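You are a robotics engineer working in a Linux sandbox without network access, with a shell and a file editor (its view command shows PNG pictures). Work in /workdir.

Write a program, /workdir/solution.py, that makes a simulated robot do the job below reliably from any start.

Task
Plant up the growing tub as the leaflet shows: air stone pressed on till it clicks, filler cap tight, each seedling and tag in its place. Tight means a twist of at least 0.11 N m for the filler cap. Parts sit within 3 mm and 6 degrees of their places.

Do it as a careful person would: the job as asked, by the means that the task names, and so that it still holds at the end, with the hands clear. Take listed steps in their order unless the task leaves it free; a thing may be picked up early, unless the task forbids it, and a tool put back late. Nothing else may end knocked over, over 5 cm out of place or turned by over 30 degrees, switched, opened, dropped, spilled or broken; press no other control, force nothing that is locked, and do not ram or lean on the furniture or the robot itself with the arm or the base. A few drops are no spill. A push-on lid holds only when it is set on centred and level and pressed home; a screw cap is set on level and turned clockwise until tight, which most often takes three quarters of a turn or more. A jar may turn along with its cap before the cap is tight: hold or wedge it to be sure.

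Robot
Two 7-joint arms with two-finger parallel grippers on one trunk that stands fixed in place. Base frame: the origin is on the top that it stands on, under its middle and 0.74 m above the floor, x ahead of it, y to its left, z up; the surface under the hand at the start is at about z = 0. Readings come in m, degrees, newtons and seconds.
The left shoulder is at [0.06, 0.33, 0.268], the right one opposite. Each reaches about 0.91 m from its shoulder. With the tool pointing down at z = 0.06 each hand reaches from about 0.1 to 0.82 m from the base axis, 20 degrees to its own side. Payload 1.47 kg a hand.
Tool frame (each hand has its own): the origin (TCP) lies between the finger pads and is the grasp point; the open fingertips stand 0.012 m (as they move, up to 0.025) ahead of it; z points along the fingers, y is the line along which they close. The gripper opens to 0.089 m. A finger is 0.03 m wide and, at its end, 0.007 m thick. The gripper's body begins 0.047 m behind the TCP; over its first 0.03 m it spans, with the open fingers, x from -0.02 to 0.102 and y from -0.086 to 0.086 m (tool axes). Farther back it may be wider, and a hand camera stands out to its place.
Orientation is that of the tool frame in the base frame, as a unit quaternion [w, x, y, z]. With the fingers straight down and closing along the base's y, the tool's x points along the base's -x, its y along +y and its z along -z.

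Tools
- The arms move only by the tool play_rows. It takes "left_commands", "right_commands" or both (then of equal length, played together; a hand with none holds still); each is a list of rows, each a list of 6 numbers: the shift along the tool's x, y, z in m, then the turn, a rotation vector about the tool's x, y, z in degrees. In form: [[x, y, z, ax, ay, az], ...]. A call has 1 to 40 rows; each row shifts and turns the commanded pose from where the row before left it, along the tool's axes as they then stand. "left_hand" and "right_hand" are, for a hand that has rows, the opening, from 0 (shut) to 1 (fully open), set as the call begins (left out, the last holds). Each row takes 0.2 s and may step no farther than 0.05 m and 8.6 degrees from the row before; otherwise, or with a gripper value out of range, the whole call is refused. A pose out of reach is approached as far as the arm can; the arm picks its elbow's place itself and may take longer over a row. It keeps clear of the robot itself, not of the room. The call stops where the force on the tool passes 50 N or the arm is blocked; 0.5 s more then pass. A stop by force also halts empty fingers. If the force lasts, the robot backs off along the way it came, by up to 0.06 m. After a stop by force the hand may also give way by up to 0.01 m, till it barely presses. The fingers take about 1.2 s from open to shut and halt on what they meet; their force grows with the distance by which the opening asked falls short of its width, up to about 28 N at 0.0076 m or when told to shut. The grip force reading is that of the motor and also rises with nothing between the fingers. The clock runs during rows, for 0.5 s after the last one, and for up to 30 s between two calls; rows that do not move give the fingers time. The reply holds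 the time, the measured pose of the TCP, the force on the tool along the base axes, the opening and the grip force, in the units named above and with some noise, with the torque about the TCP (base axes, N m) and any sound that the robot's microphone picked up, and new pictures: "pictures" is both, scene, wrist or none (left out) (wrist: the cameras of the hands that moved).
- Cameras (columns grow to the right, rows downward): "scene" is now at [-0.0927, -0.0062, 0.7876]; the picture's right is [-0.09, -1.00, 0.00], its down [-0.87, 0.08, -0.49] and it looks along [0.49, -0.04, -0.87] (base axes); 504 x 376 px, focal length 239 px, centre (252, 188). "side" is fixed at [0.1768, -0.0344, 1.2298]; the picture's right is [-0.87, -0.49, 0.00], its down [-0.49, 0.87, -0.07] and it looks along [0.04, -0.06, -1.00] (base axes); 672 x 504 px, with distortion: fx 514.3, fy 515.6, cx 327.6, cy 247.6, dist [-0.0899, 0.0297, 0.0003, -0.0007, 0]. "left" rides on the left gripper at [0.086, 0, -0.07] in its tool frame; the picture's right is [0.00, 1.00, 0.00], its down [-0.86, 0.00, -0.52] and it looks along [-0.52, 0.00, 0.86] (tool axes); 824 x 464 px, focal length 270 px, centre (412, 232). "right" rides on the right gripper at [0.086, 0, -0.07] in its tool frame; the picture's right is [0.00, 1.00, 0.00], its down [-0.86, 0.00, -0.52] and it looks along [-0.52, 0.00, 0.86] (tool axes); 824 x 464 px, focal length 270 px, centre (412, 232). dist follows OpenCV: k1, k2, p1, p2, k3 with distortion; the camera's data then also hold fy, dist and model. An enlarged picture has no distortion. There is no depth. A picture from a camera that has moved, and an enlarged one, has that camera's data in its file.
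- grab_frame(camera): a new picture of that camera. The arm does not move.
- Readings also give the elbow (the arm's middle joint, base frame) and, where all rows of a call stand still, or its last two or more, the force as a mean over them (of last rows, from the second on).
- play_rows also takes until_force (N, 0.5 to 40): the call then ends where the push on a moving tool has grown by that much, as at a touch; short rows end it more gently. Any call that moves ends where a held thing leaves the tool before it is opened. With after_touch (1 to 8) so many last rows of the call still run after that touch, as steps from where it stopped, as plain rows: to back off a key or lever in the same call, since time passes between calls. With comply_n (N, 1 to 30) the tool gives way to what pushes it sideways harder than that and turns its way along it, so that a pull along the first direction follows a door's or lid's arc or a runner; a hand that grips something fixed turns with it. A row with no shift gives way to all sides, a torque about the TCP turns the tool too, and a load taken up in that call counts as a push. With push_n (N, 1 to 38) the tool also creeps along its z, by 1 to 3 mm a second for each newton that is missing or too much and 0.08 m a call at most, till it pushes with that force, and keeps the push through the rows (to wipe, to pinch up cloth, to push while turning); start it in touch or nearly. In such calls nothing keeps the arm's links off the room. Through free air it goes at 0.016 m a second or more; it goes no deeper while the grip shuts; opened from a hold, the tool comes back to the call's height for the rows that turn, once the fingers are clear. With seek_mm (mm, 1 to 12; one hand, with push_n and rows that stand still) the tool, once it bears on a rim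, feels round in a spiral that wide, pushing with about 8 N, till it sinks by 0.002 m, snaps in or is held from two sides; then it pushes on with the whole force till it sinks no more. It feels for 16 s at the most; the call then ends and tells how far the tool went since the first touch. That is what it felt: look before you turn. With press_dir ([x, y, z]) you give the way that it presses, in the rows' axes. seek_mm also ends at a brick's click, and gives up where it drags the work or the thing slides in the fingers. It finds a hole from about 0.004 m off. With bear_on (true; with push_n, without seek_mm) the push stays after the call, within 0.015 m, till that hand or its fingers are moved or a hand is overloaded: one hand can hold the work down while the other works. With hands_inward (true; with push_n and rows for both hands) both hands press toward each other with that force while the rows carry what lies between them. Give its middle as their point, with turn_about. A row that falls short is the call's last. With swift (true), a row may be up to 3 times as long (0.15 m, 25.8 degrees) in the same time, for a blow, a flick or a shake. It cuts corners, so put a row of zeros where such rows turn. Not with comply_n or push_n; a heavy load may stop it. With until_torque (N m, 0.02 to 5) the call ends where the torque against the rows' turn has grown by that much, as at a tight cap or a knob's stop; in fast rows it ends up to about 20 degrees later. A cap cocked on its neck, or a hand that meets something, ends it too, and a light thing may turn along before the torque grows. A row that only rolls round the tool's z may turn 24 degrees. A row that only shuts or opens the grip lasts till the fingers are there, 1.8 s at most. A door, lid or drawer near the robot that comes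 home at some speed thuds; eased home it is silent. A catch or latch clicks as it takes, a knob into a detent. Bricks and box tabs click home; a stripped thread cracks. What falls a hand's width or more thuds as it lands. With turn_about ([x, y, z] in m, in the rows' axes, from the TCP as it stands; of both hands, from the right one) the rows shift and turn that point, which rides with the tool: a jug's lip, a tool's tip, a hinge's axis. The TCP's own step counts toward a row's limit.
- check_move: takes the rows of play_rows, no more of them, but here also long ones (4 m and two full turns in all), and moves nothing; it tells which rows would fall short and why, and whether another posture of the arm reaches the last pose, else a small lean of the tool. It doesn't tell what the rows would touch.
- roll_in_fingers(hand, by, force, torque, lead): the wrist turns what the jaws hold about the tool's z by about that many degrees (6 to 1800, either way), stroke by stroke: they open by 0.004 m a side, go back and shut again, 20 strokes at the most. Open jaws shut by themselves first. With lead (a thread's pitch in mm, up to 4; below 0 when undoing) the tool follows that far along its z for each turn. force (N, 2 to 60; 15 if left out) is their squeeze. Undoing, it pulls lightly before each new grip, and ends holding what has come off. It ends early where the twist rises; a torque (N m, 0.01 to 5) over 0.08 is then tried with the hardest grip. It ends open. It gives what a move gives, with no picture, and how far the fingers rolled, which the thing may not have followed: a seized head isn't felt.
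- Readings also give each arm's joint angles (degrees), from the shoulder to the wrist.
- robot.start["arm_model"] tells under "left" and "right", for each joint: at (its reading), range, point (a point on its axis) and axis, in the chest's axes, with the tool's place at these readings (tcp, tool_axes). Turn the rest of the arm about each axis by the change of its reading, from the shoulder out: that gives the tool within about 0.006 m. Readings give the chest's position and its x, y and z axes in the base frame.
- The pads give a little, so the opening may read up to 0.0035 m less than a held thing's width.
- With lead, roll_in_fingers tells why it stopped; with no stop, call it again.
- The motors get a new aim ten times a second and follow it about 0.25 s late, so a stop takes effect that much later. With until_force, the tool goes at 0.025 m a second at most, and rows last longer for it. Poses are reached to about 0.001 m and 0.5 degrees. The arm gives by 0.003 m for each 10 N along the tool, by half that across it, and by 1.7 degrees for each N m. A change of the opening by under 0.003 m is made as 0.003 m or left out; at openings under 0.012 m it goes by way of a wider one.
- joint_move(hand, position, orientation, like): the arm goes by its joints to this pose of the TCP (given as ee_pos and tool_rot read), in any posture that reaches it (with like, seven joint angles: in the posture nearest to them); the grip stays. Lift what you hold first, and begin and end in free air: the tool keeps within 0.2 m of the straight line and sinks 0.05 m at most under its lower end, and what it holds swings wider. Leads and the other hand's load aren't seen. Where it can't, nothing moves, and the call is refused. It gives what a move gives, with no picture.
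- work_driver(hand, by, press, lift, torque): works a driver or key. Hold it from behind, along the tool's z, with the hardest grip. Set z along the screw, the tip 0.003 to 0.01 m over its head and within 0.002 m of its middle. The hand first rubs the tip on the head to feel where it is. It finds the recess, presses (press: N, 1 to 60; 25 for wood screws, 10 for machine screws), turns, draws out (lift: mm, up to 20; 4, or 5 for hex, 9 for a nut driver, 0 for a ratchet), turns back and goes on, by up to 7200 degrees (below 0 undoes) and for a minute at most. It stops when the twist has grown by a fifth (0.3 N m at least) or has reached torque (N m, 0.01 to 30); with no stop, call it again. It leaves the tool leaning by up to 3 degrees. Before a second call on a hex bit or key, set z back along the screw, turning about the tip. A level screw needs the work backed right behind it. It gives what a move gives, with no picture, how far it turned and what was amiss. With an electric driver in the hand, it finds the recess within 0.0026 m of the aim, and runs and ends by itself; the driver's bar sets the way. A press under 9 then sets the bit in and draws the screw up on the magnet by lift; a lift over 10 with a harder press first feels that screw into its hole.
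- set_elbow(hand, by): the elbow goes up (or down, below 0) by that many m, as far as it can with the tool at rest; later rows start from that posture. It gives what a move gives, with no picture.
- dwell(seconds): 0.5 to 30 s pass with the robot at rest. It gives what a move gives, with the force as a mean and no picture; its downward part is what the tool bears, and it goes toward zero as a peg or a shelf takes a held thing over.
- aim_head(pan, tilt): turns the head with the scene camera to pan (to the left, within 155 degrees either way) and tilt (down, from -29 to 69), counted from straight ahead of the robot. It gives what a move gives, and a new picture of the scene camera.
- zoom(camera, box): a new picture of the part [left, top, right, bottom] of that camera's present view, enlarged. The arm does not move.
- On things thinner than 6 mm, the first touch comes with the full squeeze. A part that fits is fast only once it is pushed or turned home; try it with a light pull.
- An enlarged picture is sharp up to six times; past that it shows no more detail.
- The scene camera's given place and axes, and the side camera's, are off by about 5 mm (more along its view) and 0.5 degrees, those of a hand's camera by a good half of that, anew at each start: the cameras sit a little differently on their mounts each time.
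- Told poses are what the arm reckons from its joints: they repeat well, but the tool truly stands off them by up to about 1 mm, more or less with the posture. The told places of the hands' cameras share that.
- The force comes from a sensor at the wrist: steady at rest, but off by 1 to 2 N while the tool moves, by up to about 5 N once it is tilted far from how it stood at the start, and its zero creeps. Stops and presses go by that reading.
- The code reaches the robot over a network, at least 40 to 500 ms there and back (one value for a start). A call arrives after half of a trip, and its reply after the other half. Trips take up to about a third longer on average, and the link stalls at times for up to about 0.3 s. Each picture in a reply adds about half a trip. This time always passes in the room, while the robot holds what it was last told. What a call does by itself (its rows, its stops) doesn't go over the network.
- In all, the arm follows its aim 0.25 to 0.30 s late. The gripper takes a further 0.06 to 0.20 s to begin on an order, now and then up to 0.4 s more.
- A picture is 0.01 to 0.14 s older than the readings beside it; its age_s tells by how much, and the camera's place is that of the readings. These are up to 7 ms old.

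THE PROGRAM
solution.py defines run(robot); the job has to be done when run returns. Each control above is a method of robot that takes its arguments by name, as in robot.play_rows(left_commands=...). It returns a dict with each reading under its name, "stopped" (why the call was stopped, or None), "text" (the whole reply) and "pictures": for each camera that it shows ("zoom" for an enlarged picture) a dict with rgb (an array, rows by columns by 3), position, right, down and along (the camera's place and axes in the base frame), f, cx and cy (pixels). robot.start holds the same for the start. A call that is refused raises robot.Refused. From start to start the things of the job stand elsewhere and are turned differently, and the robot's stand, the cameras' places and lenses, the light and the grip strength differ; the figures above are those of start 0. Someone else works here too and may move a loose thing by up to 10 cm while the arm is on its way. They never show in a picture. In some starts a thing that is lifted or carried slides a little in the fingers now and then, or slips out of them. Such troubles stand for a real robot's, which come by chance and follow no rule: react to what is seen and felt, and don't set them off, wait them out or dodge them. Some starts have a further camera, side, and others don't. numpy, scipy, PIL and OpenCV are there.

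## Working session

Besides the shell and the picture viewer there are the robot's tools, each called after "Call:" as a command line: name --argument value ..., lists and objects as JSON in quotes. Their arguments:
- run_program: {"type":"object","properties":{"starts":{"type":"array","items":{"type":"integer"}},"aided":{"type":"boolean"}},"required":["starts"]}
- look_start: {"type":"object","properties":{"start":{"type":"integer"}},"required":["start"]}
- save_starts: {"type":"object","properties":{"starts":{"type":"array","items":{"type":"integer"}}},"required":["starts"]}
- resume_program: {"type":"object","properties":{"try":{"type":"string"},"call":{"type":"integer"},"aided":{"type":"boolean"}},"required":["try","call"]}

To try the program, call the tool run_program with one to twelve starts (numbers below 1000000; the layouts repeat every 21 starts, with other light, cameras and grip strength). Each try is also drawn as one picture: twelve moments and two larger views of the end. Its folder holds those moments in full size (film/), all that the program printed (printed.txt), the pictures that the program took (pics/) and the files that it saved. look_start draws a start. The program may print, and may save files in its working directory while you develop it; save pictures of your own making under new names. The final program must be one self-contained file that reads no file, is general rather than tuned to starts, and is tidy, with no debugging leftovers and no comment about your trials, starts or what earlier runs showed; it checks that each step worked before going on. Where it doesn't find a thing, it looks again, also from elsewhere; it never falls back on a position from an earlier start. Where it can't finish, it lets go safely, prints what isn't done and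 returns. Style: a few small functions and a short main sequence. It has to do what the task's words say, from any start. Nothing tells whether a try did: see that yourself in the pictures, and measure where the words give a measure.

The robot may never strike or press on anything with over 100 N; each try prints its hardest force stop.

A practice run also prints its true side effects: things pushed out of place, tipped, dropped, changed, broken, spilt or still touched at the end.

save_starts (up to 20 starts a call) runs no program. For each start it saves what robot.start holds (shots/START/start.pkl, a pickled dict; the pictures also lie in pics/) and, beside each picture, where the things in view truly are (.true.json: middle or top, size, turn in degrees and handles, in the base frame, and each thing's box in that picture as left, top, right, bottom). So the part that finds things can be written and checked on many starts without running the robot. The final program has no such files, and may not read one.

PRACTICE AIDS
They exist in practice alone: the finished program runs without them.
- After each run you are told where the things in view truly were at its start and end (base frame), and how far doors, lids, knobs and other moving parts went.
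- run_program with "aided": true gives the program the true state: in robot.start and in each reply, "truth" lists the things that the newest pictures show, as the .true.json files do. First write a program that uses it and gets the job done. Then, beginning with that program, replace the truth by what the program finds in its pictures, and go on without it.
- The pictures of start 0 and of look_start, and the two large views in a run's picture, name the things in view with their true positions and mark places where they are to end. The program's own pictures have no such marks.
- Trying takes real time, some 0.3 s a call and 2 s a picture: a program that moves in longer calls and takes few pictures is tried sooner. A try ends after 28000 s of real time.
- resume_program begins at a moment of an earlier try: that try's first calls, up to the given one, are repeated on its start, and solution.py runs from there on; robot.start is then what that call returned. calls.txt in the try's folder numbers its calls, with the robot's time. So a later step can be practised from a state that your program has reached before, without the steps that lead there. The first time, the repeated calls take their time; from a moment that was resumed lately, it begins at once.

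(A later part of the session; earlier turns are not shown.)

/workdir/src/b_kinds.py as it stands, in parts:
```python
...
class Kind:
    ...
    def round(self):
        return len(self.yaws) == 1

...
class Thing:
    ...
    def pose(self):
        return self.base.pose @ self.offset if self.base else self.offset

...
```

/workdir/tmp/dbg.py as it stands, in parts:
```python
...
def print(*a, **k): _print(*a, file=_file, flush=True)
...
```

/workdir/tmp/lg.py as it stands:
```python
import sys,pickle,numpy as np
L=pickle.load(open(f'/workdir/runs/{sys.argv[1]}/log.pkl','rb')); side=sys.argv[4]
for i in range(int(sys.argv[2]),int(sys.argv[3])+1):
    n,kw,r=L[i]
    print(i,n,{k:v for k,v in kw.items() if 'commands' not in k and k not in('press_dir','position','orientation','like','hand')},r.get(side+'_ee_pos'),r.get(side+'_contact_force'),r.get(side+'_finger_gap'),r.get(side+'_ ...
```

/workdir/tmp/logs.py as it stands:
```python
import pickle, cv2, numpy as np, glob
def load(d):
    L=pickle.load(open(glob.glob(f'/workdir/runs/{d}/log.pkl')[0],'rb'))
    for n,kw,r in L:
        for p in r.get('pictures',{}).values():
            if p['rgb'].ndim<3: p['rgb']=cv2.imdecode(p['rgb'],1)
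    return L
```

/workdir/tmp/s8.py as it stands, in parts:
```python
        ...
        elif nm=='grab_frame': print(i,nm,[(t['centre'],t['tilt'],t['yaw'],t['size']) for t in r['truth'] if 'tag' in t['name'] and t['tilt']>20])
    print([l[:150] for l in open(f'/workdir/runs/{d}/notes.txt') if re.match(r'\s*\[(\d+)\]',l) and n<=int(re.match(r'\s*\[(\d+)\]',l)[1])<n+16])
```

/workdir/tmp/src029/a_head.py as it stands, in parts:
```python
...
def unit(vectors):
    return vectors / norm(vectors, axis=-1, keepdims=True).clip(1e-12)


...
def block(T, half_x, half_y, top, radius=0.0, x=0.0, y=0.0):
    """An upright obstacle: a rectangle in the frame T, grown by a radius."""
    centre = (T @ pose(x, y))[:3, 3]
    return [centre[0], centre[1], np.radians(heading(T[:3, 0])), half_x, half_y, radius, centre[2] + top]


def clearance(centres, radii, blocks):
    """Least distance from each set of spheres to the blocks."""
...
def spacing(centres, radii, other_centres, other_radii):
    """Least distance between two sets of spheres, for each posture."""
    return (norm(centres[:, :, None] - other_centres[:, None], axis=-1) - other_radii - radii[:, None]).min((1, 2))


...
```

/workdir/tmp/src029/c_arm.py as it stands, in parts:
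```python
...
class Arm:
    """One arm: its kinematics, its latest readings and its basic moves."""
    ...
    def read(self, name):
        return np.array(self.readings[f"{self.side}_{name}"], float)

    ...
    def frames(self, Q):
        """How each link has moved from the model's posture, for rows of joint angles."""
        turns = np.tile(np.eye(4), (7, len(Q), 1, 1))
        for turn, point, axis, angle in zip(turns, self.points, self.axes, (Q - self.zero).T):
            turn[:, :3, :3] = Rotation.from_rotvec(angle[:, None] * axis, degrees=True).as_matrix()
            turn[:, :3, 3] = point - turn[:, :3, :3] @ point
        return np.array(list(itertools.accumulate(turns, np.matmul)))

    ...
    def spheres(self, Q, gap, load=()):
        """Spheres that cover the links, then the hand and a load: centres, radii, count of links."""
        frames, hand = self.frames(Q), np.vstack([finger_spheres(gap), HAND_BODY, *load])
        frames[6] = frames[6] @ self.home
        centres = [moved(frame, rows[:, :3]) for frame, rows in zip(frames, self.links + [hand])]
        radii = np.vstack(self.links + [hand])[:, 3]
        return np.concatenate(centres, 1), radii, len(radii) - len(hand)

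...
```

```bash
cd /workdir; grep -h -n "REFUSED\|SETBACK\|CARRY\|SHOVE\|identify" runs/040_start76/notes.txt | cut -c1-330 | head -60; grep -h  "REFUSED\|SETBACK" runs/040_start8[0-5]/notes.txt runs/040_start7[45789]/notes.txt | cut -c1-330; cat tmp/s4.py
```

```text
4:[67] CARRY air stone left 0.0 -> 0.0 lean 12.0 12.0 9.07 26.0
14:[91] CARRY lid left 0.0 -> 0.0 lean 0.0 0.0 14.18 26.0
23:[135] CARRY filler cap right 0.0 -> 0.0 lean 0.0 0.0 11.35 26.0
34:[158] CARRY net pot left 0.0 -> 0.0 lean 0.0 0.0 14.03 26.0
44:[182] CARRY net pot right 0.0 -> 0.0 lean 12.0 12.0 10.36 26.0
54:[206] CARRY net pot right 0.0 -> 0.0 lean 36.0 36.0 7.6 26.0
57:   REFUSED joint_move it found no way there; nothing moved [22.12685837595062, -48.836782384299696, -25.191270196807864, 155.03120754998264, 17.209014628472293, 77.66862563532024, -103.74261494723498]
61:   REFUSED joint_move it found no way there; nothing moved [19.98426055436472, -50.60741185329867, 33.74303570723593, 150.06083495640675, -2.3475188743089794, 98.96807296519648, 127.75510461015581]
66:SETBACK the net pot finds nothing to rest on
67:[280] identify net pot d=[ 0.4  0.6 -0.5] 7.6/0.0 ERR=[ 0.4 -0.8  0. ] tilt 0 1.0 6 
68:[280] CARRY net pot right 0.0 -> 0.0 lean 36.0 36.0 7.62 26.0
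71:   REFUSED joint_move it found no way there; nothing moved [22.12685837595062, -48.836782384299696, -25.191270196807864, 155.03120754998264, 17.209014628472293, 77.66862563532024, -103.74261494723498]
72:   REFUSED joint_move it found no way there; nothing moved [24.851601312808818, -46.76445729500326, -20.05189891701119, 157.32258956263456, 15.964448347398278, 80.15069184139195, -87.85510080265368]
73:   REFUSED joint_move it found no way there; nothing moved [32.67312501721592, -45.493354928852185, -35.570448716278435, 158.49292462426376, -0.5299616624750705, 78.03077094524272, -60.11554257381443]
74:   REFUSED joint_move it found no way there; nothing moved [22.12685837595062, -48.836782384299696, -25.191270196807864, 155.03120754998264, 17.209014628472293, 77.66862563532024, -103.74261494723498]
79:SETBACK the right arm finds no way there
80:[345] identify net pot d=[ 0.7 -2.4 -0.1] -4.4/0.0 ERR=[0.5 0.2 0. ] tilt 0 1.0 6 
81:[345] CARRY net pot right 0.0 -> 0.0 lean 24.0 24.0 6.89 26.0
84:   REFUSED joint_move it found no way there; nothing moved [23.14089888795459, -43.79403026286807, -15.793154567432977, 150.15063963463666, 12.125195084020417, 80.29030606410639, -110.53630160178396]
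85:   REFUSED joint_move it found no way there; nothing moved [13.70022852671972, -47.16217299369088, -19.079625103859776, 166.01879245281037, 21.19953964957355, 79.72289064518466, -95.82369793550791]
86:   REFUSED joint_move it found no way there; nothing moved [33.41290205997826, -39.877741490126866, -4.86100441808032, 157.4559631548692, 25.075904359048828, 87.6755789440113, -100.52045247724388]
87:   REFUSED joint_move it found no way there; nothing moved [23.14089888795459, -43.79403026286807, -15.793154567432977, 150.15063963463666, 12.125195084020417, 80.29030606410639, -110.53630160178396]
92:SETBACK the right arm finds no way there
93:[411] identify net pot d=[ 0.8  0.3 -1.4] -10.6/0.0 ERR=[0.9 0.2 0. ] tilt 0 0.98 6 
94:[411] CARRY net pot right 0.0 -> 0.0 lean 0.0 0.0 14.02 26.0
104:[434] CARRY net pot right 0.0 -> 0.0 lean 24.0 24.0 6.3 26.0
107:   REFUSED joint_move it found no way there; nothing moved [77.9902389094697, -36.97465182599678, -13.740739686302192, 145.19040818283148, 10.778763567719308, 85.84093767862791, -129.1780344511652]
108:   REFUSED joint_move it found no way there; nothing moved [71.15443330442962, -27.356964309490778, -14.078024920183, 131.84735055160226, -1.7428942141639272, 85.96298631057768, -101.3773773040099]
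109:   REFUSED joint_move it found no way there; nothing moved [77.9902389094697, -36.97465182599678, -13.740739686302192, 145.19040818283148, 10.778763567719308, 85.84093767862791, -129.1780344511652]
110:   REFUSED joint_move it found no way there; nothing moved [94.81364614088716, -31.904932781511157, -7.962775410627397, 142.57235559915406, -5.517836413241193, 104.74744779975114, -111.19073613766898]
115:SETBACK the right arm finds no way there
116:[498] identify net pot d=[ 0.5 -0.5 -0.5] -16.1/0.0 ERR=[ 0.3 -0.5  0. ] tilt 0 0.98 6 
117:[498] CARRY net pot right 0.0 -> 0.0 lean 24.0 24.0 6.22 26.0
125:[521] CARRY net pot left 0.0 -> 0.0 lean 0.0 0.0 11.46 26.0
135:[545] CARRY purple seedling right 0.0 -> 0.0 lean 0.0 0.0 12.23 26.0
145:[569] CARRY green seedling right 0.0 -> 0.0 lean 0.0 0.0 14.32 26.0
155:[592] CARRY purple seedling right 0.0 -> 0.0 lean 12.0 12.0 10.24 26.0
165:[615] CARRY green seedling right 0.0 -> 0.0 lean 12.0 12.0 9.87 26.0
175:[638] CARRY orange tag right 0.0 -> 0.0 lean 0.0 0.0 13.31 26.0
186:[662] CARRY orange tag right 0.0 -> 0.0 lean 0.0 0.0 13.51 26.0
197:[686] CARRY white tag right 0.0 -> 0.0 lean 0.0 0.0 13.39 26.0
208:[711] CARRY white tag right 0.0 -> 0.0 lean 0.0 0.0 13.46 26.0
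SETBACK the lid is not where it was
SETBACK the filler cap is not where it was
   REFUSED joint_move it found no way there; nothing moved [69.86246904120192, -64.28016943961772, 47.2580207923694, 163.00640079088924, -12.851354101371085, 93.76036514153694, 108.68762776146316]
   REFUSED joint_move it found no way there; nothing moved [69.86246904120192, -64.28016943961772, 47.2580207923694, 163.00640079088924, -12.851354101371085, 93.76036514153694, 108.68762776146316]
   REFUSED joint_move it found no way there; nothing moved [69.86246904120192, -64.28016943961772, 47.2580207923694, 163.00640079088924, -12.851354101371085, 93.76036514153694, 108.68762776146316]
   REFUSED joint_move it found no way there; nothing moved [69.86246904120192, -64.28016943961772, 47.2580207923694, 163.00640079088924, -12.851354101371085, 93.76036514153694, 108.68762776146316]
SETBACK the right arm finds no way there
SETBACK the filler cap is not where it was
SETBACK the white tag does not go into its place
SETBACK something slipped out of the right hand
SETBACK something slipped out of the right hand
SETBACK something slipped out of the right hand
SETBACK something slipped out of the left hand
SETBACK there is no free way for the right arm
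import sys; sys.path.insert(0,'/workdir/tmp')
from sv import *
np.set_printoptions(linewidth=200,suppress=True,precision=3)
def parts(room,arm,Q,gap,load=()):
    centres, radii, links = arm.spheres(Q, gap, load); other=room.other(arm)
    theirs, tr, _ = other.spheres(other.rest[None], FULL_GAP)
    columns = [block(arm.foot, 0, 0, 0.34, 0.06), block(other.foot, 0, 0, 0.25, 0.052)]
    upper, wrist, lowest = slice(7), slice(links - 4, None), centres[..., 2] - radii
    o={f'fix{k}':clearance(centres,radii,[b]).min() for k,b in enumerate(room.fixtures)}
    for t in room.things:
        if t.blocks(): o[t.kind.name]=min(o.get(t.kind.name,9),clearance(centres,radii,t.blocks()).min())
    o.update(other=(spacing(centres, radii, theirs, tr) - 0.06).min(),self=spacing(centres[:, wrist], radii[wrist], centres[:, upper], radii[upper]).min(),col=clearance(centres[:, links:], radii[links:].clip(0.025), columns).min())
    return {k:round(float(v)*1000) for k,v in sorted(o.items(),key=lambda e:e[1])[:3]}
if __name__=='__main__':
    Z=Lazy('027_start94')
    for i in (351,372,695,697):
        room=Z.at(i-1); a=room.arms[1]; q0=a.read('joint angles'); q1=np.array(Z.L[i][1]['like'])
        print(i,q0,q1.round(),parts(room,a,np.linspace(q0,q1,50),.089),parts(room,a,q1[None],.089),'stop',parts(room,a,np.array(Z.L[i][2]['right_joint angles'])[None],.089))
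    for d,i in (('027_start68',1228),('027_start63',1370)):
        Z=Lazy(d); room=Z.at(i)
        print(d,room.end,sorted(Z.S)[-22:])
        for a in room.arms: print(a.read('joint angles'),a.read('ee_pos'),a.rest.round(),parts(room,a,a.read('joint angles')[None],.089),parts(room,a,a.rest[None],.089))
```

```bash
cd /workdir; python3 tmp/lg.py 040_start76 204 250 right | cut -c1-210; sed -n 54,67p runs/040_start76/notes.txt | cut -c1-200; cat tmp/sv.py; head -5 runs/040_start76/calls.txt
```

```text
204 play_rows {} [0.2442, -0.0643, 0.1455] [-0.5, 0.0, -0.4] 0.0616 0.1 None 
205 play_rows {} [0.2442, -0.0653, 0.2501] [-0.4, 0.1, -0.1] 0.0616 0.0 None 
206 grab_frame {'camera': 'right'} None None None None None 
207 joint_move {} [0.1832, -0.2422, 0.2508] [0.9, 0.2, -1.3] 0.0616 0.1 None [19, -51, 35, 150, -2, 99, 127]
208 play_rows {'right_hand': 0.8426966292134832} [0.1837, -0.2426, 0.2505] [1.1, 0.2, -1.2] 0.0748 0.0 None 
209 play_rows {'until_force': 4} [0.1833, -0.2429, 0.1135] [1.0, 0.1, -1.1] 0.0748 0.2 None 
210 grab_frame {'camera': 'right'} None None None None None 
211 play_rows {'right_hand': 0.8426966292134832} [0.1831, -0.2369, 0.1135] [0.9, 0.2, -1.1] 0.0748 0.0 None 
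212 play_rows {'until_force': 4} [0.1829, -0.2371, 0.0742] [0.9, 0.2, -0.9] 0.0748 0.1 None 
213 grab_frame {'camera': 'right'} None None None None None 
214 play_rows {} [0.1832, -0.2397, 0.0741] [0.8, 0.2, -1.2] 0.0748 0.0 None 
215 play_rows {'until_force': 4} [0.1829, -0.2397, 0.0452] [0.9, 0.0, -1.1] 0.0748 0.1 None 
216 play_rows {'right_hand': 0.0} [0.183, -0.2394, 0.0455] [0.8, 0.1, -0.3] 0.0476 24.4 None 
217 play_rows {} [0.1828, -0.2396, 0.0751] [0.9, 0.1, -1.2] 0.0476 24.2 None 
218 play_rows {} [0.183, -0.24, 0.2498] [0.8, 0.0, -1.3] 0.0476 24.3 None 
219 joint_move {} [0.3584, -0.2278, 0.3531] [-1.2, 0.0, 0.2] 0.0476 24.7 None [22, -51, -19, 146, 22, 65, -81]
220 joint_move {} [0.2771, -0.2348, 0.2499] [-0.6, -0.1, 0.6] 0.0476 24.7 None [22, -49, -25, 155, 17, 78, -104]
221 grab_frame {'camera': 'right'} None None None None None 
222 play_rows {} [0.2767, -0.2301, 0.2502] [-0.8, -0.3, 0.9] 0.0476 24.0 None 
223 play_rows {'until_force': 4} [0.2765, -0.2316, 0.0932] [-0.8, -0.2, 1.1] 0.0476 23.6 None 
224 grab_frame {'camera': 'right'} None None None None None 
225 play_rows {} [0.2767, -0.2303, 0.0933] [-0.8, -0.4, 1.1] 0.0476 23.9 None 
226 play_rows {'until_force': 2.5} [0.2767, -0.2298, 0.0457] [-1.0, -0.2, 1.5] 0.0476 23.8 stopped in row 40 (right hand): the forc 
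227 play_rows {} [0.2772, -0.2299, 0.0752] [-0.8, -0.2, 0.8] 0.0476 24.3 None 
228 play_rows {} [0.277, -0.2297, 0.2502] [-0.9, -0.2, 1.0] 0.0476 24.0 None 
229 joint_move {} [0.3098, -0.2682, 0.267] [-1.1, -0.1, 0.8] 0.0476 24.4 None [30, -47, -37, 149, 12, 78, -84]
230 joint_move {} [0.1838, -0.2417, 0.2503] [0.9, 0.1, -1.4] 0.0476 23.8 None [19, -51, 34, 150, -2, 99, 127]
231 grab_frame {'camera': 'right'} None None None None None 
232 play_rows {} [0.1829, -0.2433, 0.2497] [1.0, 0.0, -1.2] 0.0476 23.8 None 
233 play_rows {'until_force': 4} [0.1829, -0.2432, 0.0936] [0.8, 0.0, -1.1] 0.0472 23.8 None 
234 grab_frame {'camera': 'right'} None None None None None 
235 play_rows {} [0.1831, -0.2395, 0.0935] [0.7, -0.2, -1.2] 0.0472 24.8 None 
236 play_rows {'until_force': 2.5} [0.1836, -0.2393, 0.0456] [0.7, 0.1, -0.9] 0.0472 24.2 stopped in row 37 (right hand): the forc 
237 play_rows {'right_hand': 0.6966292134831461} [0.1836, -0.2393, 0.0455] [0.8, 0.0, -1.2] 0.0616 0.1 None 
238 play_rows {} [0.1834, -0.2393, 0.0753] [0.8, 0.2, -1.2] 0.0616 0.0 None 
239 play_rows {} [0.1834, -0.2393, 0.2501] [0.8, 0.0, -1.2] 0.0616 0.0 None 
240 joint_move {} [0.3145, -0.0475, 0.43] [-0.8, -0.1, -0.2] 0.0616 0.1 None [48, -33, 0, 120, 0, 72, 0]
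241 grab_frame {'camera': 'right'} None None None None None 
242 joint_move {} [0.409, -0.1808, 0.4297] [-0.6, -0.2, -0.5] 0.0616 0.0 None [23, -33, 0, 120, 0, 72, 0]
243 grab_frame {'camera': 'right'} None None None None None 
244 joint_move {} [0.4394, -0.343, 0.4298] [-0.5, -0.4, -1.1] 0.0616 0.0 None [-2, -33, 0, 120, 0, 73, 0]
245 grab_frame {'camera': 'right'} None None None None None 
246 joint_move {} [0.3818, -0.5312, 0.4295] [0.1, -0.1, -1.0] 0.0616 0.1 None [-31, -33, -1, 120, 0, 73, 0]
247 grab_frame {'camera': 'right'} None None None None None 
248 joint_move {} [0.3892, -0.5203, 0.4303] [0.0, -0.2, -1.0] 0.0616 0.0 None [-30, -33, 0, 120, 0, 73, 0]
249 grab_frame {'camera': 'right'} None None None None None 
250 joint_move {} [0.3891, -0.5202, 0.4304] [0.0, -0.1, -1.1] 0.0616 0.0 None [-30, -33, 0, 120, 0, 73, 0]
[206] CARRY net pot right 0.0 -> 0.0 lean 36.0 36.0 7.6 26.0
[210] locate net pot d=[-0.9  5.4  0. ] -2.4/0.0 ERR=[0.6 2.  0. ] tilt 0 [0.6615]
[213] locate net pot d=[-0.2 -2.4  0. ] -1.2/0.0 ERR=[ 0.4 -0.4  0. ] tilt 0 [0.7692 0.629 ]
   REFUSED joint_move it found no way there; nothing moved [22.12685837595062, -48.836782384299696, -25.191270196807864, 155.03120754998264, 17.209014628472293, 77.66862563532024, -103.74261494723498]
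[221] in hand net pot d=[ 0.9 -4.2 -5.7] -0.0/0.2 ERR=[ 0.7 -3.4 -6. ] tilt 0 [0.7231]
[224] in hand net pot d=[ 1.4 -4.3 -5.9] -0.0/0.3 ERR=[ 0.7 -3.4 -5.9] tilt 0 [0.7273]
     [226] t=552.1 play_rows the force on the tool changed by as much as w []
   REFUSED joint_move it found no way there; nothing moved [19.98426055436472, -50.60741185329867, 33.74303570723593, 150.06083495640675, -2.3475188743089794, 98.96807296519648, 127.75510461015581]
[231] in hand net pot d=[-0.1  3.2 -6. ] 0.0/0.3 ERR=[-0.3  2.8 -5.9] tilt 1 [0.7576]
[234] in hand net pot d=[ 0.2  0.7 -0.7] 0.0/0.4 ERR=[-0.4 -0.2 -0.3] tilt 1 [0.6774]
     [236] t=580.8 play_rows the force on the tool changed by as much as w []
[236] short net pot d=[0.6 0.1 0.5] 0.1/0.3
SETBACK the net pot finds nothing to rest on
[280] identify net pot d=[ 0.4  0.6 -0.5] 7.6/0.0 ERR=[ 0.4 -0.8  0. ] tilt 0 1.0 6 
import sys,types,glob,warnings,time; sys.path.insert(0,'/workdir/tmp')
from logs import *; from truths import truth; from PIL import Image
warnings.simplefilter('ignore')
for f in sorted(glob.glob('/workdir/src/*.py')): exec(compile(open(f).read(),f,'exec'))
def replay(d,upto=None):
    """room and all views of a run"""
    L=load(d); st=L[0][2]; room=Room(types.SimpleNamespace(start=st)); rd=room.arms[0].readings; V=[]
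    for i,(n,kw,r) in enumerate(L[:upto]):
        rd.update(r)
        for a in room.arms:
            if a.side in r.get('pictures',{}): V.append(room.view(a,r['pictures'][a.side])); V[-1].i=i; V[-1].truth=r.get('truth',[]); V[-1].gap=a.read('finger_gap')
    return room,V,L
def survey(s):
    room,V,L=replay(sorted(glob.glob(f'/workdir/runs/01[12]_start{s}'))[-1].split('/')[-1])
    for a in room.arms:
        c=np.concatenate([v.colours(grid((.25,a.foot[1,3]*.3),.2,.33,0,.01)).reshape(-1,3) for v in V if v.arm is a]); a.grey=np.nanmedian(c,0)
    tr={}
    for n,kw,r in L:
        for t in r.get('truth',[]): tr[(t['name'],tuple(np.round(t['centre'],2)))]=t
    return room,V,list(tr.values())
END=[-.55,-.85,-.55,-.85,-.45,-.65,-.45,-.85,-.65,-.75,-.55,-.85,-.85,-.55,-.75,-.55,-.55,-.45,-.45,-.85,-.45]
NAMES={'tub':'growing tub','lid':'tub lid','green seedling':'green basil seedling','purple seedling':'purple basil seedling','orange tag':'experiment tag','white tag':'control tag'}
def picture(v,items=(),dim=True):
    im=(np.exp(v.layers[...,:3])-8).clip(0,255).astype(np.uint8)
    if dim: im[v.layers[...,3]<9]=im[v.layers[...,3]<9]*.75+20
    im=np.ascontiguousarray(im)
    for outl,T in items:
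        for body,name in outl:
            P,_=silhouette(moved(T,body),v.camera()[:3,3],90); uv=v.project(P)
            for q in uv[np.abs(uv).max(1)<3000]: cv2.rectangle(im,(int(round(q[0])),int(round(q[1]))),(int(round(q[0])),int(round(q[1]))),(0,255,0),-1)
    return im
def sheet(ims,cols=4,sc=1,fn='/workdir/tmp/m.png'):
    ims=[cv2.resize(im,None,fx=sc,fy=sc,interpolation=cv2.INTER_AREA if sc<1 else cv2.INTER_NEAREST) for im in ims]
    while len(ims)%cols: ims.append(ims[0]*0)
    Image.fromarray(np.vstack([np.hstack(ims[i:i+cols]) for i in range(0,len(ims),cols)])).save(fn)
K={k.name:k for k in (TUB,LID,LEAFLET,HOLDER,CAP,STONE,GREEN,PURPLE,POT,ORANGE,WHITE)}
def NOTE(*a): pass
def full(d):
    """replay with mounts and notes"""
    import re,os
    room,V,L=replay(d); N=pickle.load(open(f'/workdir/runs/{d}/notes.pkl','rb'))
    f=f'/workdir/runs/{d}/notes.txt'; f=f if os.path.exists(f) else f'/workdir/runs/{d}/printed.txt'
    ms=[np.array(re.findall(r'\[([^\[]*)\]\s*$',l)[0].split(),float) for l in open(f) if ' calibrate ' in l]
    for a,m in zip(room.arms,ms): a.mount=m
    return room,{v.i:v for v in V},L,N
def crop(v,T,items=(),h=80):
    c=v.project(T[None,:3,3])[0].astype(int); im=np.pad(picture(v,items),((300,300),(300,300),(0,0)))
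    return im[c[1]+300-h:c[1]+300+h,c[0]+300-h:c[0]+300+h]
def greys(room,V):
    for a in room.arms:
        own=[v for v in V.values() if v.arm is a][1:6]; a.grey=np.nanmedian([v.colours(grid((.25,.3*a.foot[1,3]),.2,.33,0,.01)) for v in own],axis=(0,1,2))
def true_of(v,name,T):
    X=[t for t in v.truth if t['name']==NAMES.get(name,name)]
    return min(X,key=lambda t:norm(T[:2,3]-t['centre'][:2])) if X else None
class Lazy:
    """views on demand; room restored from the states of the run"""
    def __init__(s,d):
        import os
        s.L=L=pickle.load(open(f'/workdir/runs/{d}/log.pkl','rb')); s.d=d
        s.N=pickle.load(open(f'/workdir/runs/{d}/notes.pkl','rb'))
        f=f'/workdir/runs/{d}/states.pkl'; s.S=pickle.load(open(f,'rb')) if os.path.exists(f) else {}
        s.room=Room(types.SimpleNamespace(start=L[0][2])); s.rd=s.room.arms[0].readings
        s.ix={side:[i for i,(n,kw,r) in enumerate(L) if i and side in r.get('pictures',{})] for side in ('left','right')}
        if s.S: s.at(min(s.S))
    def at(s,call):
        S=s.S[max(k for k in s.S if k<=call)]; room=s.room; room.explored=True
        for name in ("things","job","stands"):
            setattr(room,name,[Thing(K[n],np.array(o),None,away) for n,o,b,away in S[name]])
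            for t,(_,_,b,_) in zip(getattr(room,name),S[name]): t.base=None if b is None else room.things[b]
        for a,(m,gr,r,sn) in zip(room.arms,S["arms"]): a.mount,a.grey,a.rest,a.snags=np.array(m),np.array(gr),np.array(r),[np.array(x) for x in sn]
        s.go(call); return room
    def go(s,i):
        for k in range(max(0,i-3),i+1): s.rd.update({a:b for a,b in s.L[k][2].items() if a!='pictures'})
    def __call__(s,i):
        s.go(i); r=s.L[i][2]
        side=[k for k in r['pictures'] if k in('left','right')][0]; p=dict(r['pictures'][side])
        if p['rgb'].ndim<3: p['rgb']=cv2.imdecode(p['rgb'],1)
        v=s.room.view(s.room.arms[side=='right'],p); v.i=i; v.truth=r.get('truth',[]); return v
    def views(s,a,b): return [s(i) for i in sorted(s.ix['left']+s.ix['right']) if a<=i<=b]
1 1.1 s play_rows
2 2.6 s play_rows
3 6.4 s joint_move
4 10.2 s joint_move
5 13.1 s joint_move
```

View /workdir/runs/040_start76/film.png

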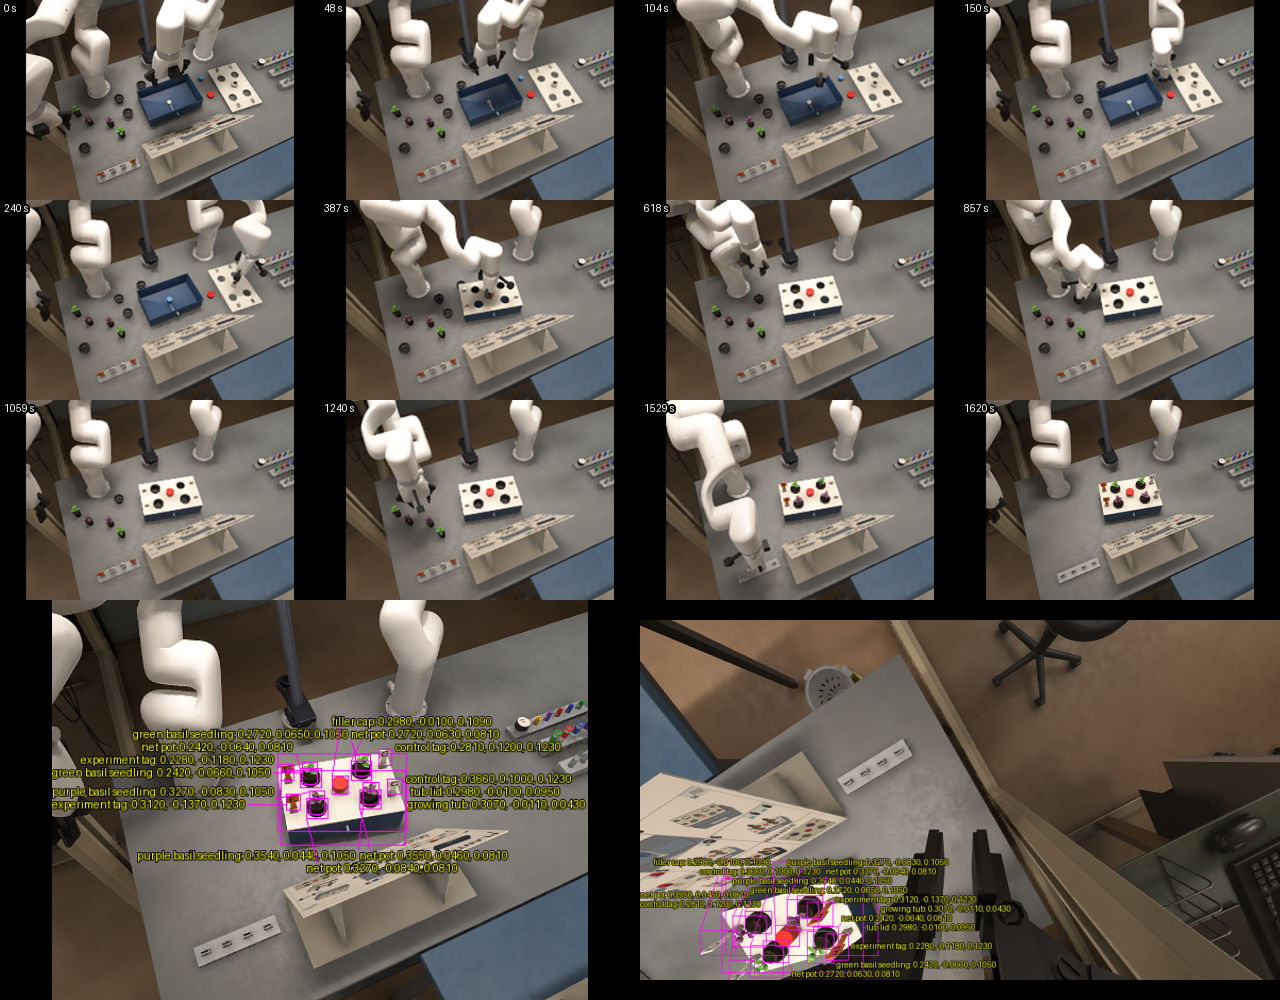

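```bash
cd /workdir; sed -n 217,236p runs/040_start76/calls.txt; grep -c REFUSED runs/0[2-4]*/notes.txt | grep -v ":0"; python3 - <<'E'
import pickle
L=pickle.load(open('/workdir/runs/040_start76/log.pkl','rb'))
for i in (219,220,229,230,207): print(i,L[i][2]['t'],L[i][2]['text'][:300].replace('\n',' | '))
print(L[0][2]['arm_model']['right'])
E
```

```text
217 524.4 s play_rows
218 526.7 s play_rows
219 531.9 s joint_move
220 533.2 s joint_move
221 533.4 s grab_frame
222 534.6 s play_rows
223 541.8 s play_rows
224 541.9 s grab_frame
225 543.2 s play_rows
226 552.1 s play_rows
227 554.0 s play_rows
228 556.3 s play_rows
229 557.8 s joint_move
230 562.8 s joint_move
231 563.0 s grab_frame
232 564.3 s play_rows
233 571.4 s play_rows
234 571.6 s grab_frame
235 572.8 s play_rows
236 580.8 s play_rows
runs/021_start25/notes.txt:1
runs/023_start43/notes.txt:5
runs/023_start44/notes.txt:1
runs/023_start52/notes.txt:1
runs/027_start55/notes.txt:1
runs/027_start64/notes.txt:1
runs/027_start65/notes.txt:2
runs/027_start67/notes.txt:4
runs/027_start69/notes.txt:12
runs/027_start71/notes.txt:1
runs/038_start1/notes.txt:4
runs/040_start76/notes.txt:14
runs/040_start82/notes.txt:4
219 531.9 t: 531.9 | left_ee_pos: [0.3042, 0.6212, 0.4299] | left_tool_rot: [-0.074, 0.892, 0.416, 0.158] | left_contact_force: [-0.2, 0.0, -0.2] | left_ft_torque: [0.02, -0.02, -0.01] | left_finger_gap: 0.0616 | left_grip_force: 0.1 | left_joint angles: [-48.7, -32.8, -0.9, 120.2, -0.7, 72.6, 0.6] | left_elbow: [-0.016, 0.2
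220 533.2 t: 533.2 | left_ee_pos: [0.3042, 0.6212, 0.4299] | left_tool_rot: [-0.074, 0.892, 0.416, 0.158] | left_contact_force: [0.0, -0.2, -0.3] | left_ft_torque: [0.05, 0.0, 0.0] | left_finger_gap: 0.0616 | left_grip_force: 0.1 | left_joint angles: [-48.7, -32.8, -0.9, 120.2, -0.7, 72.6, 0.6] | left_elbow: [-0.016, 0.2441,
229 557.8 t: 557.8 | left_ee_pos: [0.3043, 0.6212, 0.4299] | left_tool_rot: [-0.074, 0.892, 0.416, 0.158] | left_contact_force: [-0.3, -0.1, -0.4] | left_ft_torque: [0.03, -0.04, -0.01] | left_finger_gap: 0.0616 | left_grip_force: 0.0 | left_joint angles: [-48.7, -32.8, -0.9, 120.2, -0.7, 72.6, 0.6] | left_elbow: [-0.016, 0.
230 562.8 t: 562.8 | left_ee_pos: [0.3042, 0.6212, 0.43] | left_tool_rot: [-0.074, 0.892, 0.416, 0.158] | left_contact_force: [-0.2, -0.2, -0.2] | left_ft_torque: [0.04, -0.02, -0.01] | left_finger_gap: 0.0616 | left_grip_force: 0.1 | left_joint angles: [-48.7, -32.8, -0.9, 120.2, -0.7, 72.6, 0.6] | left_elbow: [-0.016, 0.24
207 504.8 t: 504.8 | left_ee_pos: [0.3042, 0.6212, 0.43] | left_tool_rot: [-0.074, 0.892, 0.416, 0.158] | left_contact_force: [-0.2, -0.2, -0.2] | left_ft_torque: [0.05, -0.02, 0.0] | left_finger_gap: 0.0616 | left_grip_force: 0.1 | left_joint angles: [-48.7, -32.8, -0.9, 120.2, -0.7, 72.6, 0.6] | left_elbow: [-0.016, 0.2441
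{'at': [-64.16, -23.47, 30.2, 124.16, 11.85, 76.73, 141.18], 'range': [[-175.0, 175.0], [-116.0, 118.0], [-175.0, 175.0], [-3.0, 181.0], [-175.0, 175.0], [-95.0, 178.0], [-175.0, 175.0]], 'point': [[0.06, -0.33, 0.0], [0.06, -0.33, 0.0], [0.0091, -0.225, 0.2688], [0.051, -0.2509, 0.2869], [0.3343, -0.4584, 0.2818], [0.3343, -0.4584, 0.2818], [0.3934, -0.5061, 0.1847]], 'axis': [[0.0, 0.0, 1.0], [0.9, 0.4359, 0.0], [-0.1736, 0.3584, 0.9173], [0.5767, 0.792, -0.2003], [0.7581, -0.6102, -0.2303], [0.6269, 0.7791, -0.0006], [-0.001, 0.0001, -1.0]], 'slides': [False, False, False, False, False, False, False], 'tcp': [0.3933, -0.5061, 0.0349], 'tool_axes': [[-1.0, 0.0, 0.001], [0.0, 1.0, 0.0001], [-0.001, 0.0001, -1.0]]}
```

```bash
cd /workdir; cat > tmp/rf.py <<'E'
import sys,re; sys.path.insert(0,'/workdir/tmp')
from s4 import *
def feats(arm,q0,q1):
    Q=np.linspace(q0,q1,60); T=arm.frames(Q)[6]@arm.home; P=T[:,:3,3]
    d=unit(P[-1]-P[0]); s=((P-P[0])@d).clip(0,norm(P[-1]-P[0])); dev=norm(P-P[0]-s[:,None]*d,axis=1).max()
    c,r,links=arm.spheres(Q,.06); upper,wrist=slice(7),slice(links-4,None)
    sp=spacing(c[:,wrist],r[wrist],c[:,upper],r[upper]); col=clearance(c[:,links:],r[links:].clip(.025),[block(arm.foot,0,0,.34,.06)])
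    fore=spacing(c[:,links-7:links-4],r[links-7:links-4],c[:,:7],r[:7]); mast=clearance(c,r,[block(pose(-0.08), 0.03, 0, 1, 0.05)])
    return np.array([min(P[0,2],P[-1,2])-P[:,2].min(),dev,sp.min(),min(sp[0],sp[-1]),col.min(),fore.min(),mast.min()])*1000
acc=[]
for f in sorted(glob.glob('runs/027*/notes.txt')+glob.glob('runs/040*/notes.txt')+glob.glob('runs/023*/notes.txt')):
    d=f.split('/')[1]; L=pickle.load(open(f'runs/{d}/log.pkl','rb')); st=L[0][2]; rb=types.SimpleNamespace(start=st); A={s:Arm(rb,s,dict(st)) for s in('left','right')}
    Qs={s:[] for s in A}
    for n,kw,r in L:
        for s in A: Qs[s].append(np.array(r[s+'_joint angles']) if s+'_joint angles' in r else Qs[s][-1])
    for i,(n,kw,r) in enumerate(L):
        if n=='joint_move' and not r['stopped']: s=kw['hand']; acc.append(np.r_[feats(A[s],Qs[s][i-1],np.array(kw['like'])),np.abs(Qs[s][i]-kw['like']).max(),r['t']-next(L[k][2]['t'] for k in range(i-1,-1,-1) if L[k][2].get('t') is not None),np.abs(Qs[s][i-1]-kw['like']).max()])
    lines=open(f).read().split('\n'); last=0; side='right'; seen=set()
    for l in lines:
        m=re.match(r'\s*\[(\d+)\]',l)
        if m: last=int(m.group(1))
        if ' CARRY ' in l: side='left' if ' left ' in l else 'right'
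        if 'REFUSED joint' in l:
            q=np.array(eval(l[l.index('['):])); j=next((k for k in range(last+1,len(L)) if L[k][0]=='joint_move'),len(L)-1)
            key=(j,tuple(q.round()))
            if key in seen: continue
            seen.add(key); print(d,j,side[0],Qs[side][j-1].round(),q.round(),feats(A[side],Qs[side][j-1],q).round())
acc=np.array(acc); pickle.dump(acc,open('tmp/acc.pkl','wb'))
print('sink dev self selfend col fore mast miss dt dq'); 
for p in (0,.2,1,5,50,95,99,99.8,100): print(p,np.percentile(acc,p,axis=0).round())
print(len(acc))
E
python3 tmp/rf.py
```

```text
023_start43 471 r [-46. -44.   6. 149.  -6.  82. -55.] [ 25. -74.  61. 175. -18.  72. -55.] [19. 23. -1. -1. 52. 29. 65.]
023_start43 555 r [-44. -46.   6. 150.  -6.  82. -56.] [ 25. -74.  61. 175. -18.  72. -56.] [19. 22. -1. -1. 52. 29. 64.]
023_start43 618 r [-45. -46.   6. 150.  -6.  83. -56.] [ 25. -74.  61. 175. -18.  72. -56.] [19. 23. -1. -1. 52. 29. 63.]
023_start43 681 r [-45. -47.   6. 150.  -6.  83. -56.] [ 25. -74.  61. 175. -18.  72. -56.] [19. 23. -1. -1. 52. 29. 63.]
023_start43 765 r [-47. -47.   7. 150.  -5.  83. -57.] [ 25. -74.  61. 175. -18.  72. -57.] [20. 23. -1. -1. 51. 29. 57.]
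023_start44 359 r [-30. -33.   0. 120.   0.  73.  -0.] [-17. -54.  53. 154.  -7. 103. 121.] [ 0. 85. -3. -3.  1. 93. 64.]
023_start52 216 l [ 40. -74.   1. 161.   1.  93.  41.] [  62.  -57.  -44.  154.    4.  102. -120.] [  0.   6.  20.  20.   1. 105. 178.]
027_start55 535 r [ 23. -51.  34. 150.  -3.  98. 127.] [  22.  -49.  -25.  155.   17.   78. -104.] [ 10.  16.  34.  34.  30. 110. 104.]
027_start64 1090 r [-61. -31. -10. 142.   7.  72.  74.] [ -29.  -66.  -69.  164.   15.   71. -103.] [ 6. 22. 83. 83. 83. 86. 71.]
027_start65 598 r [ 34. -51.   2. 152.  -0.  92. -10.] [ 24. -79.  58. 168.  -5.  78.  89.] [10. 11. 33. 33. 45. 43. 45.]
027_start65 1285 l [52. 21. -1. 86. 12. 76. 72.] [  41.   48.   16.   65.   38.  124. -132.] [ 36.  38. 271. 271. 354. 208. 152.]
027_start67 718 r [  0. -33.  -0. 120.  -0.  73.   0.] [ 34. -42.  32. 146.  12. 114. -13.] [  0.  96.   2.   2.   7. 128.  77.]
027_start69 439 r [ 11. -78.  16. 160.  16.  98.  32.] [ 22. -47.  30. 148.   7. 109. -26.] [  4.   4.   6.   6.  17.  98. 122.]
027_start69 468 r [ 11. -78.  16. 160.  16.  98.  32.] [ 22. -47.  30. 148.   7. 109. -26.] [  4.   4.   6.   6.  17.  97. 122.]
027_start69 496 r [ 11. -78.  16. 160.  15.  98.  32.] [ 22. -47.  30. 148.   7. 109. -26.] [  4.   4.   6.   6.  17.  97. 122.]
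027_start71 875 r [-39. -33.  -0. 120.  -0.  73.   0.] [-50. -33.   0. 120.  -0.  73.   0.] [  0.   1. 276. 276. 299. 188.  96.]
040_start76 219 r [ 16. -50.  36. 149.  -1. 100. 129.] [  22.  -49.  -25.  155.   17.   78. -104.] [  8.  14.  32.  32.  29. 110. 116.]
040_start76 229 r [  23.  -49.  -25.  155.   17.   77. -102.] [ 20. -51.  34. 150.  -2.  99. 128.] [ 10.  17.  32.  32.  28. 109. 114.]
040_start76 293 r [ 22. -54.  35. 151.  -2.  98. 122.] [  22.  -49.  -25.  155.   17.   78. -104.] [  8.  17.  29.  29.  29. 110.  96.]
040_start76 293 r [ 22. -54.  35. 151.  -2.  98. 122.] [ 25. -47. -20. 157.  16.  80. -88.] [  0.  11.  29.  29.  29. 104.  96.]
040_start76 293 r [ 22. -54.  35. 151.  -2.  98. 122.] [ 33. -45. -36. 158.  -1.  78. -60.] [  0.  13.  29.  29.  29. 112.  96.]
040_start76 358 r [ 17. -54.  24. 151.   3.  98. 135.] [  23.  -44.  -16.  150.   12.   80. -111.] [  0.  12.  38.  38.  29. 127. 158.]
040_start76 358 r [ 17. -54.  24. 151.   3.  98. 135.] [ 14. -47. -19. 166.  21.  80. -96.] [  0.   7.  35.  38.  29.  76. 158.]
040_start76 358 r [ 17. -54.  24. 151.   3.  98. 135.] [  33.  -40.   -5.  157.   25.   88. -101.] [  0.   7.  34.  38.  29.  97. 154.]
040_start76 447 r [ 12. -55.  27. 151.   5.  99. 133.] [  78.  -37.  -14.  145.   11.   86. -129.] [  0.  16.  36.  36.  30. 125.  63.]
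040_start76 447 r [ 12. -55.  27. 151.   5.  99. 133.] [  71.  -27.  -14.  132.   -2.   86. -101.] [  0.  16.  36.  36.  30. 125. 130.]
040_start76 447 r [ 12. -55.  27. 151.   5.  99. 133.] [  95.  -32.   -8.  143.   -6.  105. -111.] [  0.  12.  34.  36.  27. 125.  34.]
040_start82 68 r [ -7. -54.   2. 155.   2.  79. 114.] [ 70. -64.  47. 163. -13.  94. 109.] [15. 33. 13. 13. 13. 76. -1.]
sink dev self selfend col fore mast miss dt dq
0 [  0.   0.   6.   6.  -2.  41. -19.   0.   1.   1.]
0.2 [ 0.  0. 17. 17.  8. 71.  5.  0.  1.  1.]
1 [  0.   0.  28.  28.  13. 100.  18.   0.   1.  11.]
5 [  0.   1.  47.  47.  36. 112.  67.   0.   2.  20.]
50 [  0.  13. 267. 267. 282. 184. 131.   1.   3.  77.]
95 [  0. 180. 281. 281. 318. 191. 174.   5.  11. 146.]
99 [  4. 243. 302. 302. 415. 207. 181.   8.  25. 233.]
99.8 [ 19. 280. 314. 314. 492. 215. 201.  13.  33. 259.]
100 [ 30. 327. 318. 318. 555. 221. 214.  25.  37. 284.]
5697
```

```bash
cd /workdir; for s in 78 80 85; do echo == $s; grep -B9 -A4 "SETBACK" runs/040_start$s/notes.txt | cut -c1-170; done; cat runs/040_start80/printed.txt | tail -3
```

```text
== 78
[213] locate net pot d=[-0. -0. -0.] -0.2/0.0 ERR=[ 0.8 -0.1  0. ] tilt 0 [1. 1.]
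[220] locate lid d=[1.1 0.4 0. ] -0.3/0.0 ERR=[ 1.2  0.7 -0. ] tilt 0 yaw 0.0 [0.92]
[220] in hand net pot d=[-0.2 -0.1 -1. ] 0.0/0.0 ERR=[ 0.7  0.7 -0.7] tilt 0 [0.8769]
[223] locate lid d=[-0.2  0.1  0. ] -0.1/0.0 ERR=[ 1.1  0.8 -0. ] tilt 0 yaw -0.0 [0.92  0.799]
[223] in hand net pot d=[-0.2  0.3 -0.6] 0.0/0.0 ERR=[0.9 1.1 0.3] tilt 0 [0.8308]
     [225] t=535.6 play_rows the force on the tool changed by as much as w []
[225] short net pot d=[-0.1  0.5  0.1] 0.1/0.0
[229] check net pot d=[-0.6 -0.9  0.5] 0.1/3.3 ERR=[0.6 0.8 0.5] tilt 0 1.0
[229] CARRY net pot right 0.0 -> 0.0 lean 36.0 36.0 6.46 26.0
SETBACK there is no free way for the right arm
[274] identify net pot d=[-0.4 -3.3 -0. ] -7.4/0.0 ERR=[-0.   1.2  0. ] tilt 0 0.96 6 
[274] CARRY net pot right 0.0 -> 0.0 lean 58.0 58.0 4.44 26.0
[279] locate net pot d=[-3.1 -1.3  0. ] 5.3/0.0 ERR=[-3.2 -0.1  0. ] tilt 0 [0.7424]
[282] locate net pot d=[ 0.  -0.3  0. ] -6.6/0.0 ERR=[-3.1 -0.4  0. ] tilt 0 [0.7231 0.6452]
== 80
[267] locate net pot d=[0.9 1.4 0. ] -0.7/0.0 ERR=[0.  0.8 0. ] tilt 0 [1.]
[270] locate net pot d=[-0.2 -0.1  0. ] -0.3/0.0 ERR=[-0.1  0.7  0. ] tilt 0 [1.     0.7581]
[277] locate lid d=[0.4 0.1 0. ] -0.0/0.0 ERR=[ 0.9  1.1 -0. ] tilt 0 yaw 0.2 [0.8637]
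[277] in hand net pot d=[ 0.   0.3 -0.1] -0.0/0.1 ERR=[-0.5  0.6  0.4] tilt 0 [0.8125]
[280] locate lid d=[-0.5 -0.2  0. ] -0.0/0.0 ERR=[ 0.4  0.9 -0. ] tilt 0 yaw 0.2 [0.8341 0.3953]
[284] in hand net pot d=[0.3 0.1 0.1] 0.0/0.1 ERR=[-0.2  0.2  0.2] tilt 0 [0.8154]
[287] in hand net pot d=[-0.1  0.4 -0.4] 0.0/0.0 ERR=[-0.2  0.2 -0.1] tilt 0 [0.8615]
     [289] t=649.1 play_rows the force on the tool changed by as much as w []
[289] short net pot d=[ 0.4 -0.2  0.4] 0.0/0.0
SETBACK the lid is not where it was
[331] identify net pot d=[ 0.1  0.5 -0.8] 0.6/0.0 ERR=[-0.6  0.6  0. ] tilt 0 0.97 6 
[331] CARRY net pot right 0.0 -> 0.0 lean 0.0 0.0 13.81 26.0
[335] locate net pot d=[ 0.5 -0.3  0. ] -0.3/0.0 ERR=[-0.   0.3  0. ] tilt 0 [1.]
[338] locate net pot d=[-0.2  0.1  0. ] -0.7/0.0 ERR=[-0.2  0.4  0. ] tilt 0 [1.     0.8197]
== 85
[538] short white tag d=[ 1.7 -0.2 11.3] -0.1/0.2
[539] short white tag d=[ 2.9 -0.8 11.3] -0.1/0.2
     [542] t=1317.2 play_rows the force on the tool changed by as much as w []
[542] short white tag d=[-0.8 -0.9 11.4] 0.4/0.5
[543] short white tag d=[ 0.4 -1.4 11.1] 0.1/0.3
     [546] t=1325.0 play_rows the force on the tool changed by as much as w []
[546] short white tag d=[ 1.5  0.8 11.1] 0.0/0.2
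[547] short white tag d=[ 3.3  0.4 11.2] 0.0/0.0
[549] short white tag d=[3.4 0.6 8.8] 1.1/0.0
SETBACK the white tag does not go into its place
[573] identify white tag d=[ 149.3 -164.7   79.2] -91.1/0.0 ERR=[ 151. -166.   88.] tilt 2 yaw 89.0 0 0 
[594] identify white tag d=[-2.7  0.1 -8.8] -1.0/0.0 ERR=[-1.  -1.2  0. ] tilt 2 yaw -0.8 0.82 6 tag holder
[594] CARRY white tag right 0.0 -> 0.0 lean 0.0 0.0 13.48 26.0
[598] locate tag holder d=[-0.1 -0.1  0. ] -0.0/0.0 ERR=[-0.2 -0.3  1. ] tilt 0 yaw 0.2 [1.]
calls 582 t None real 1126
```

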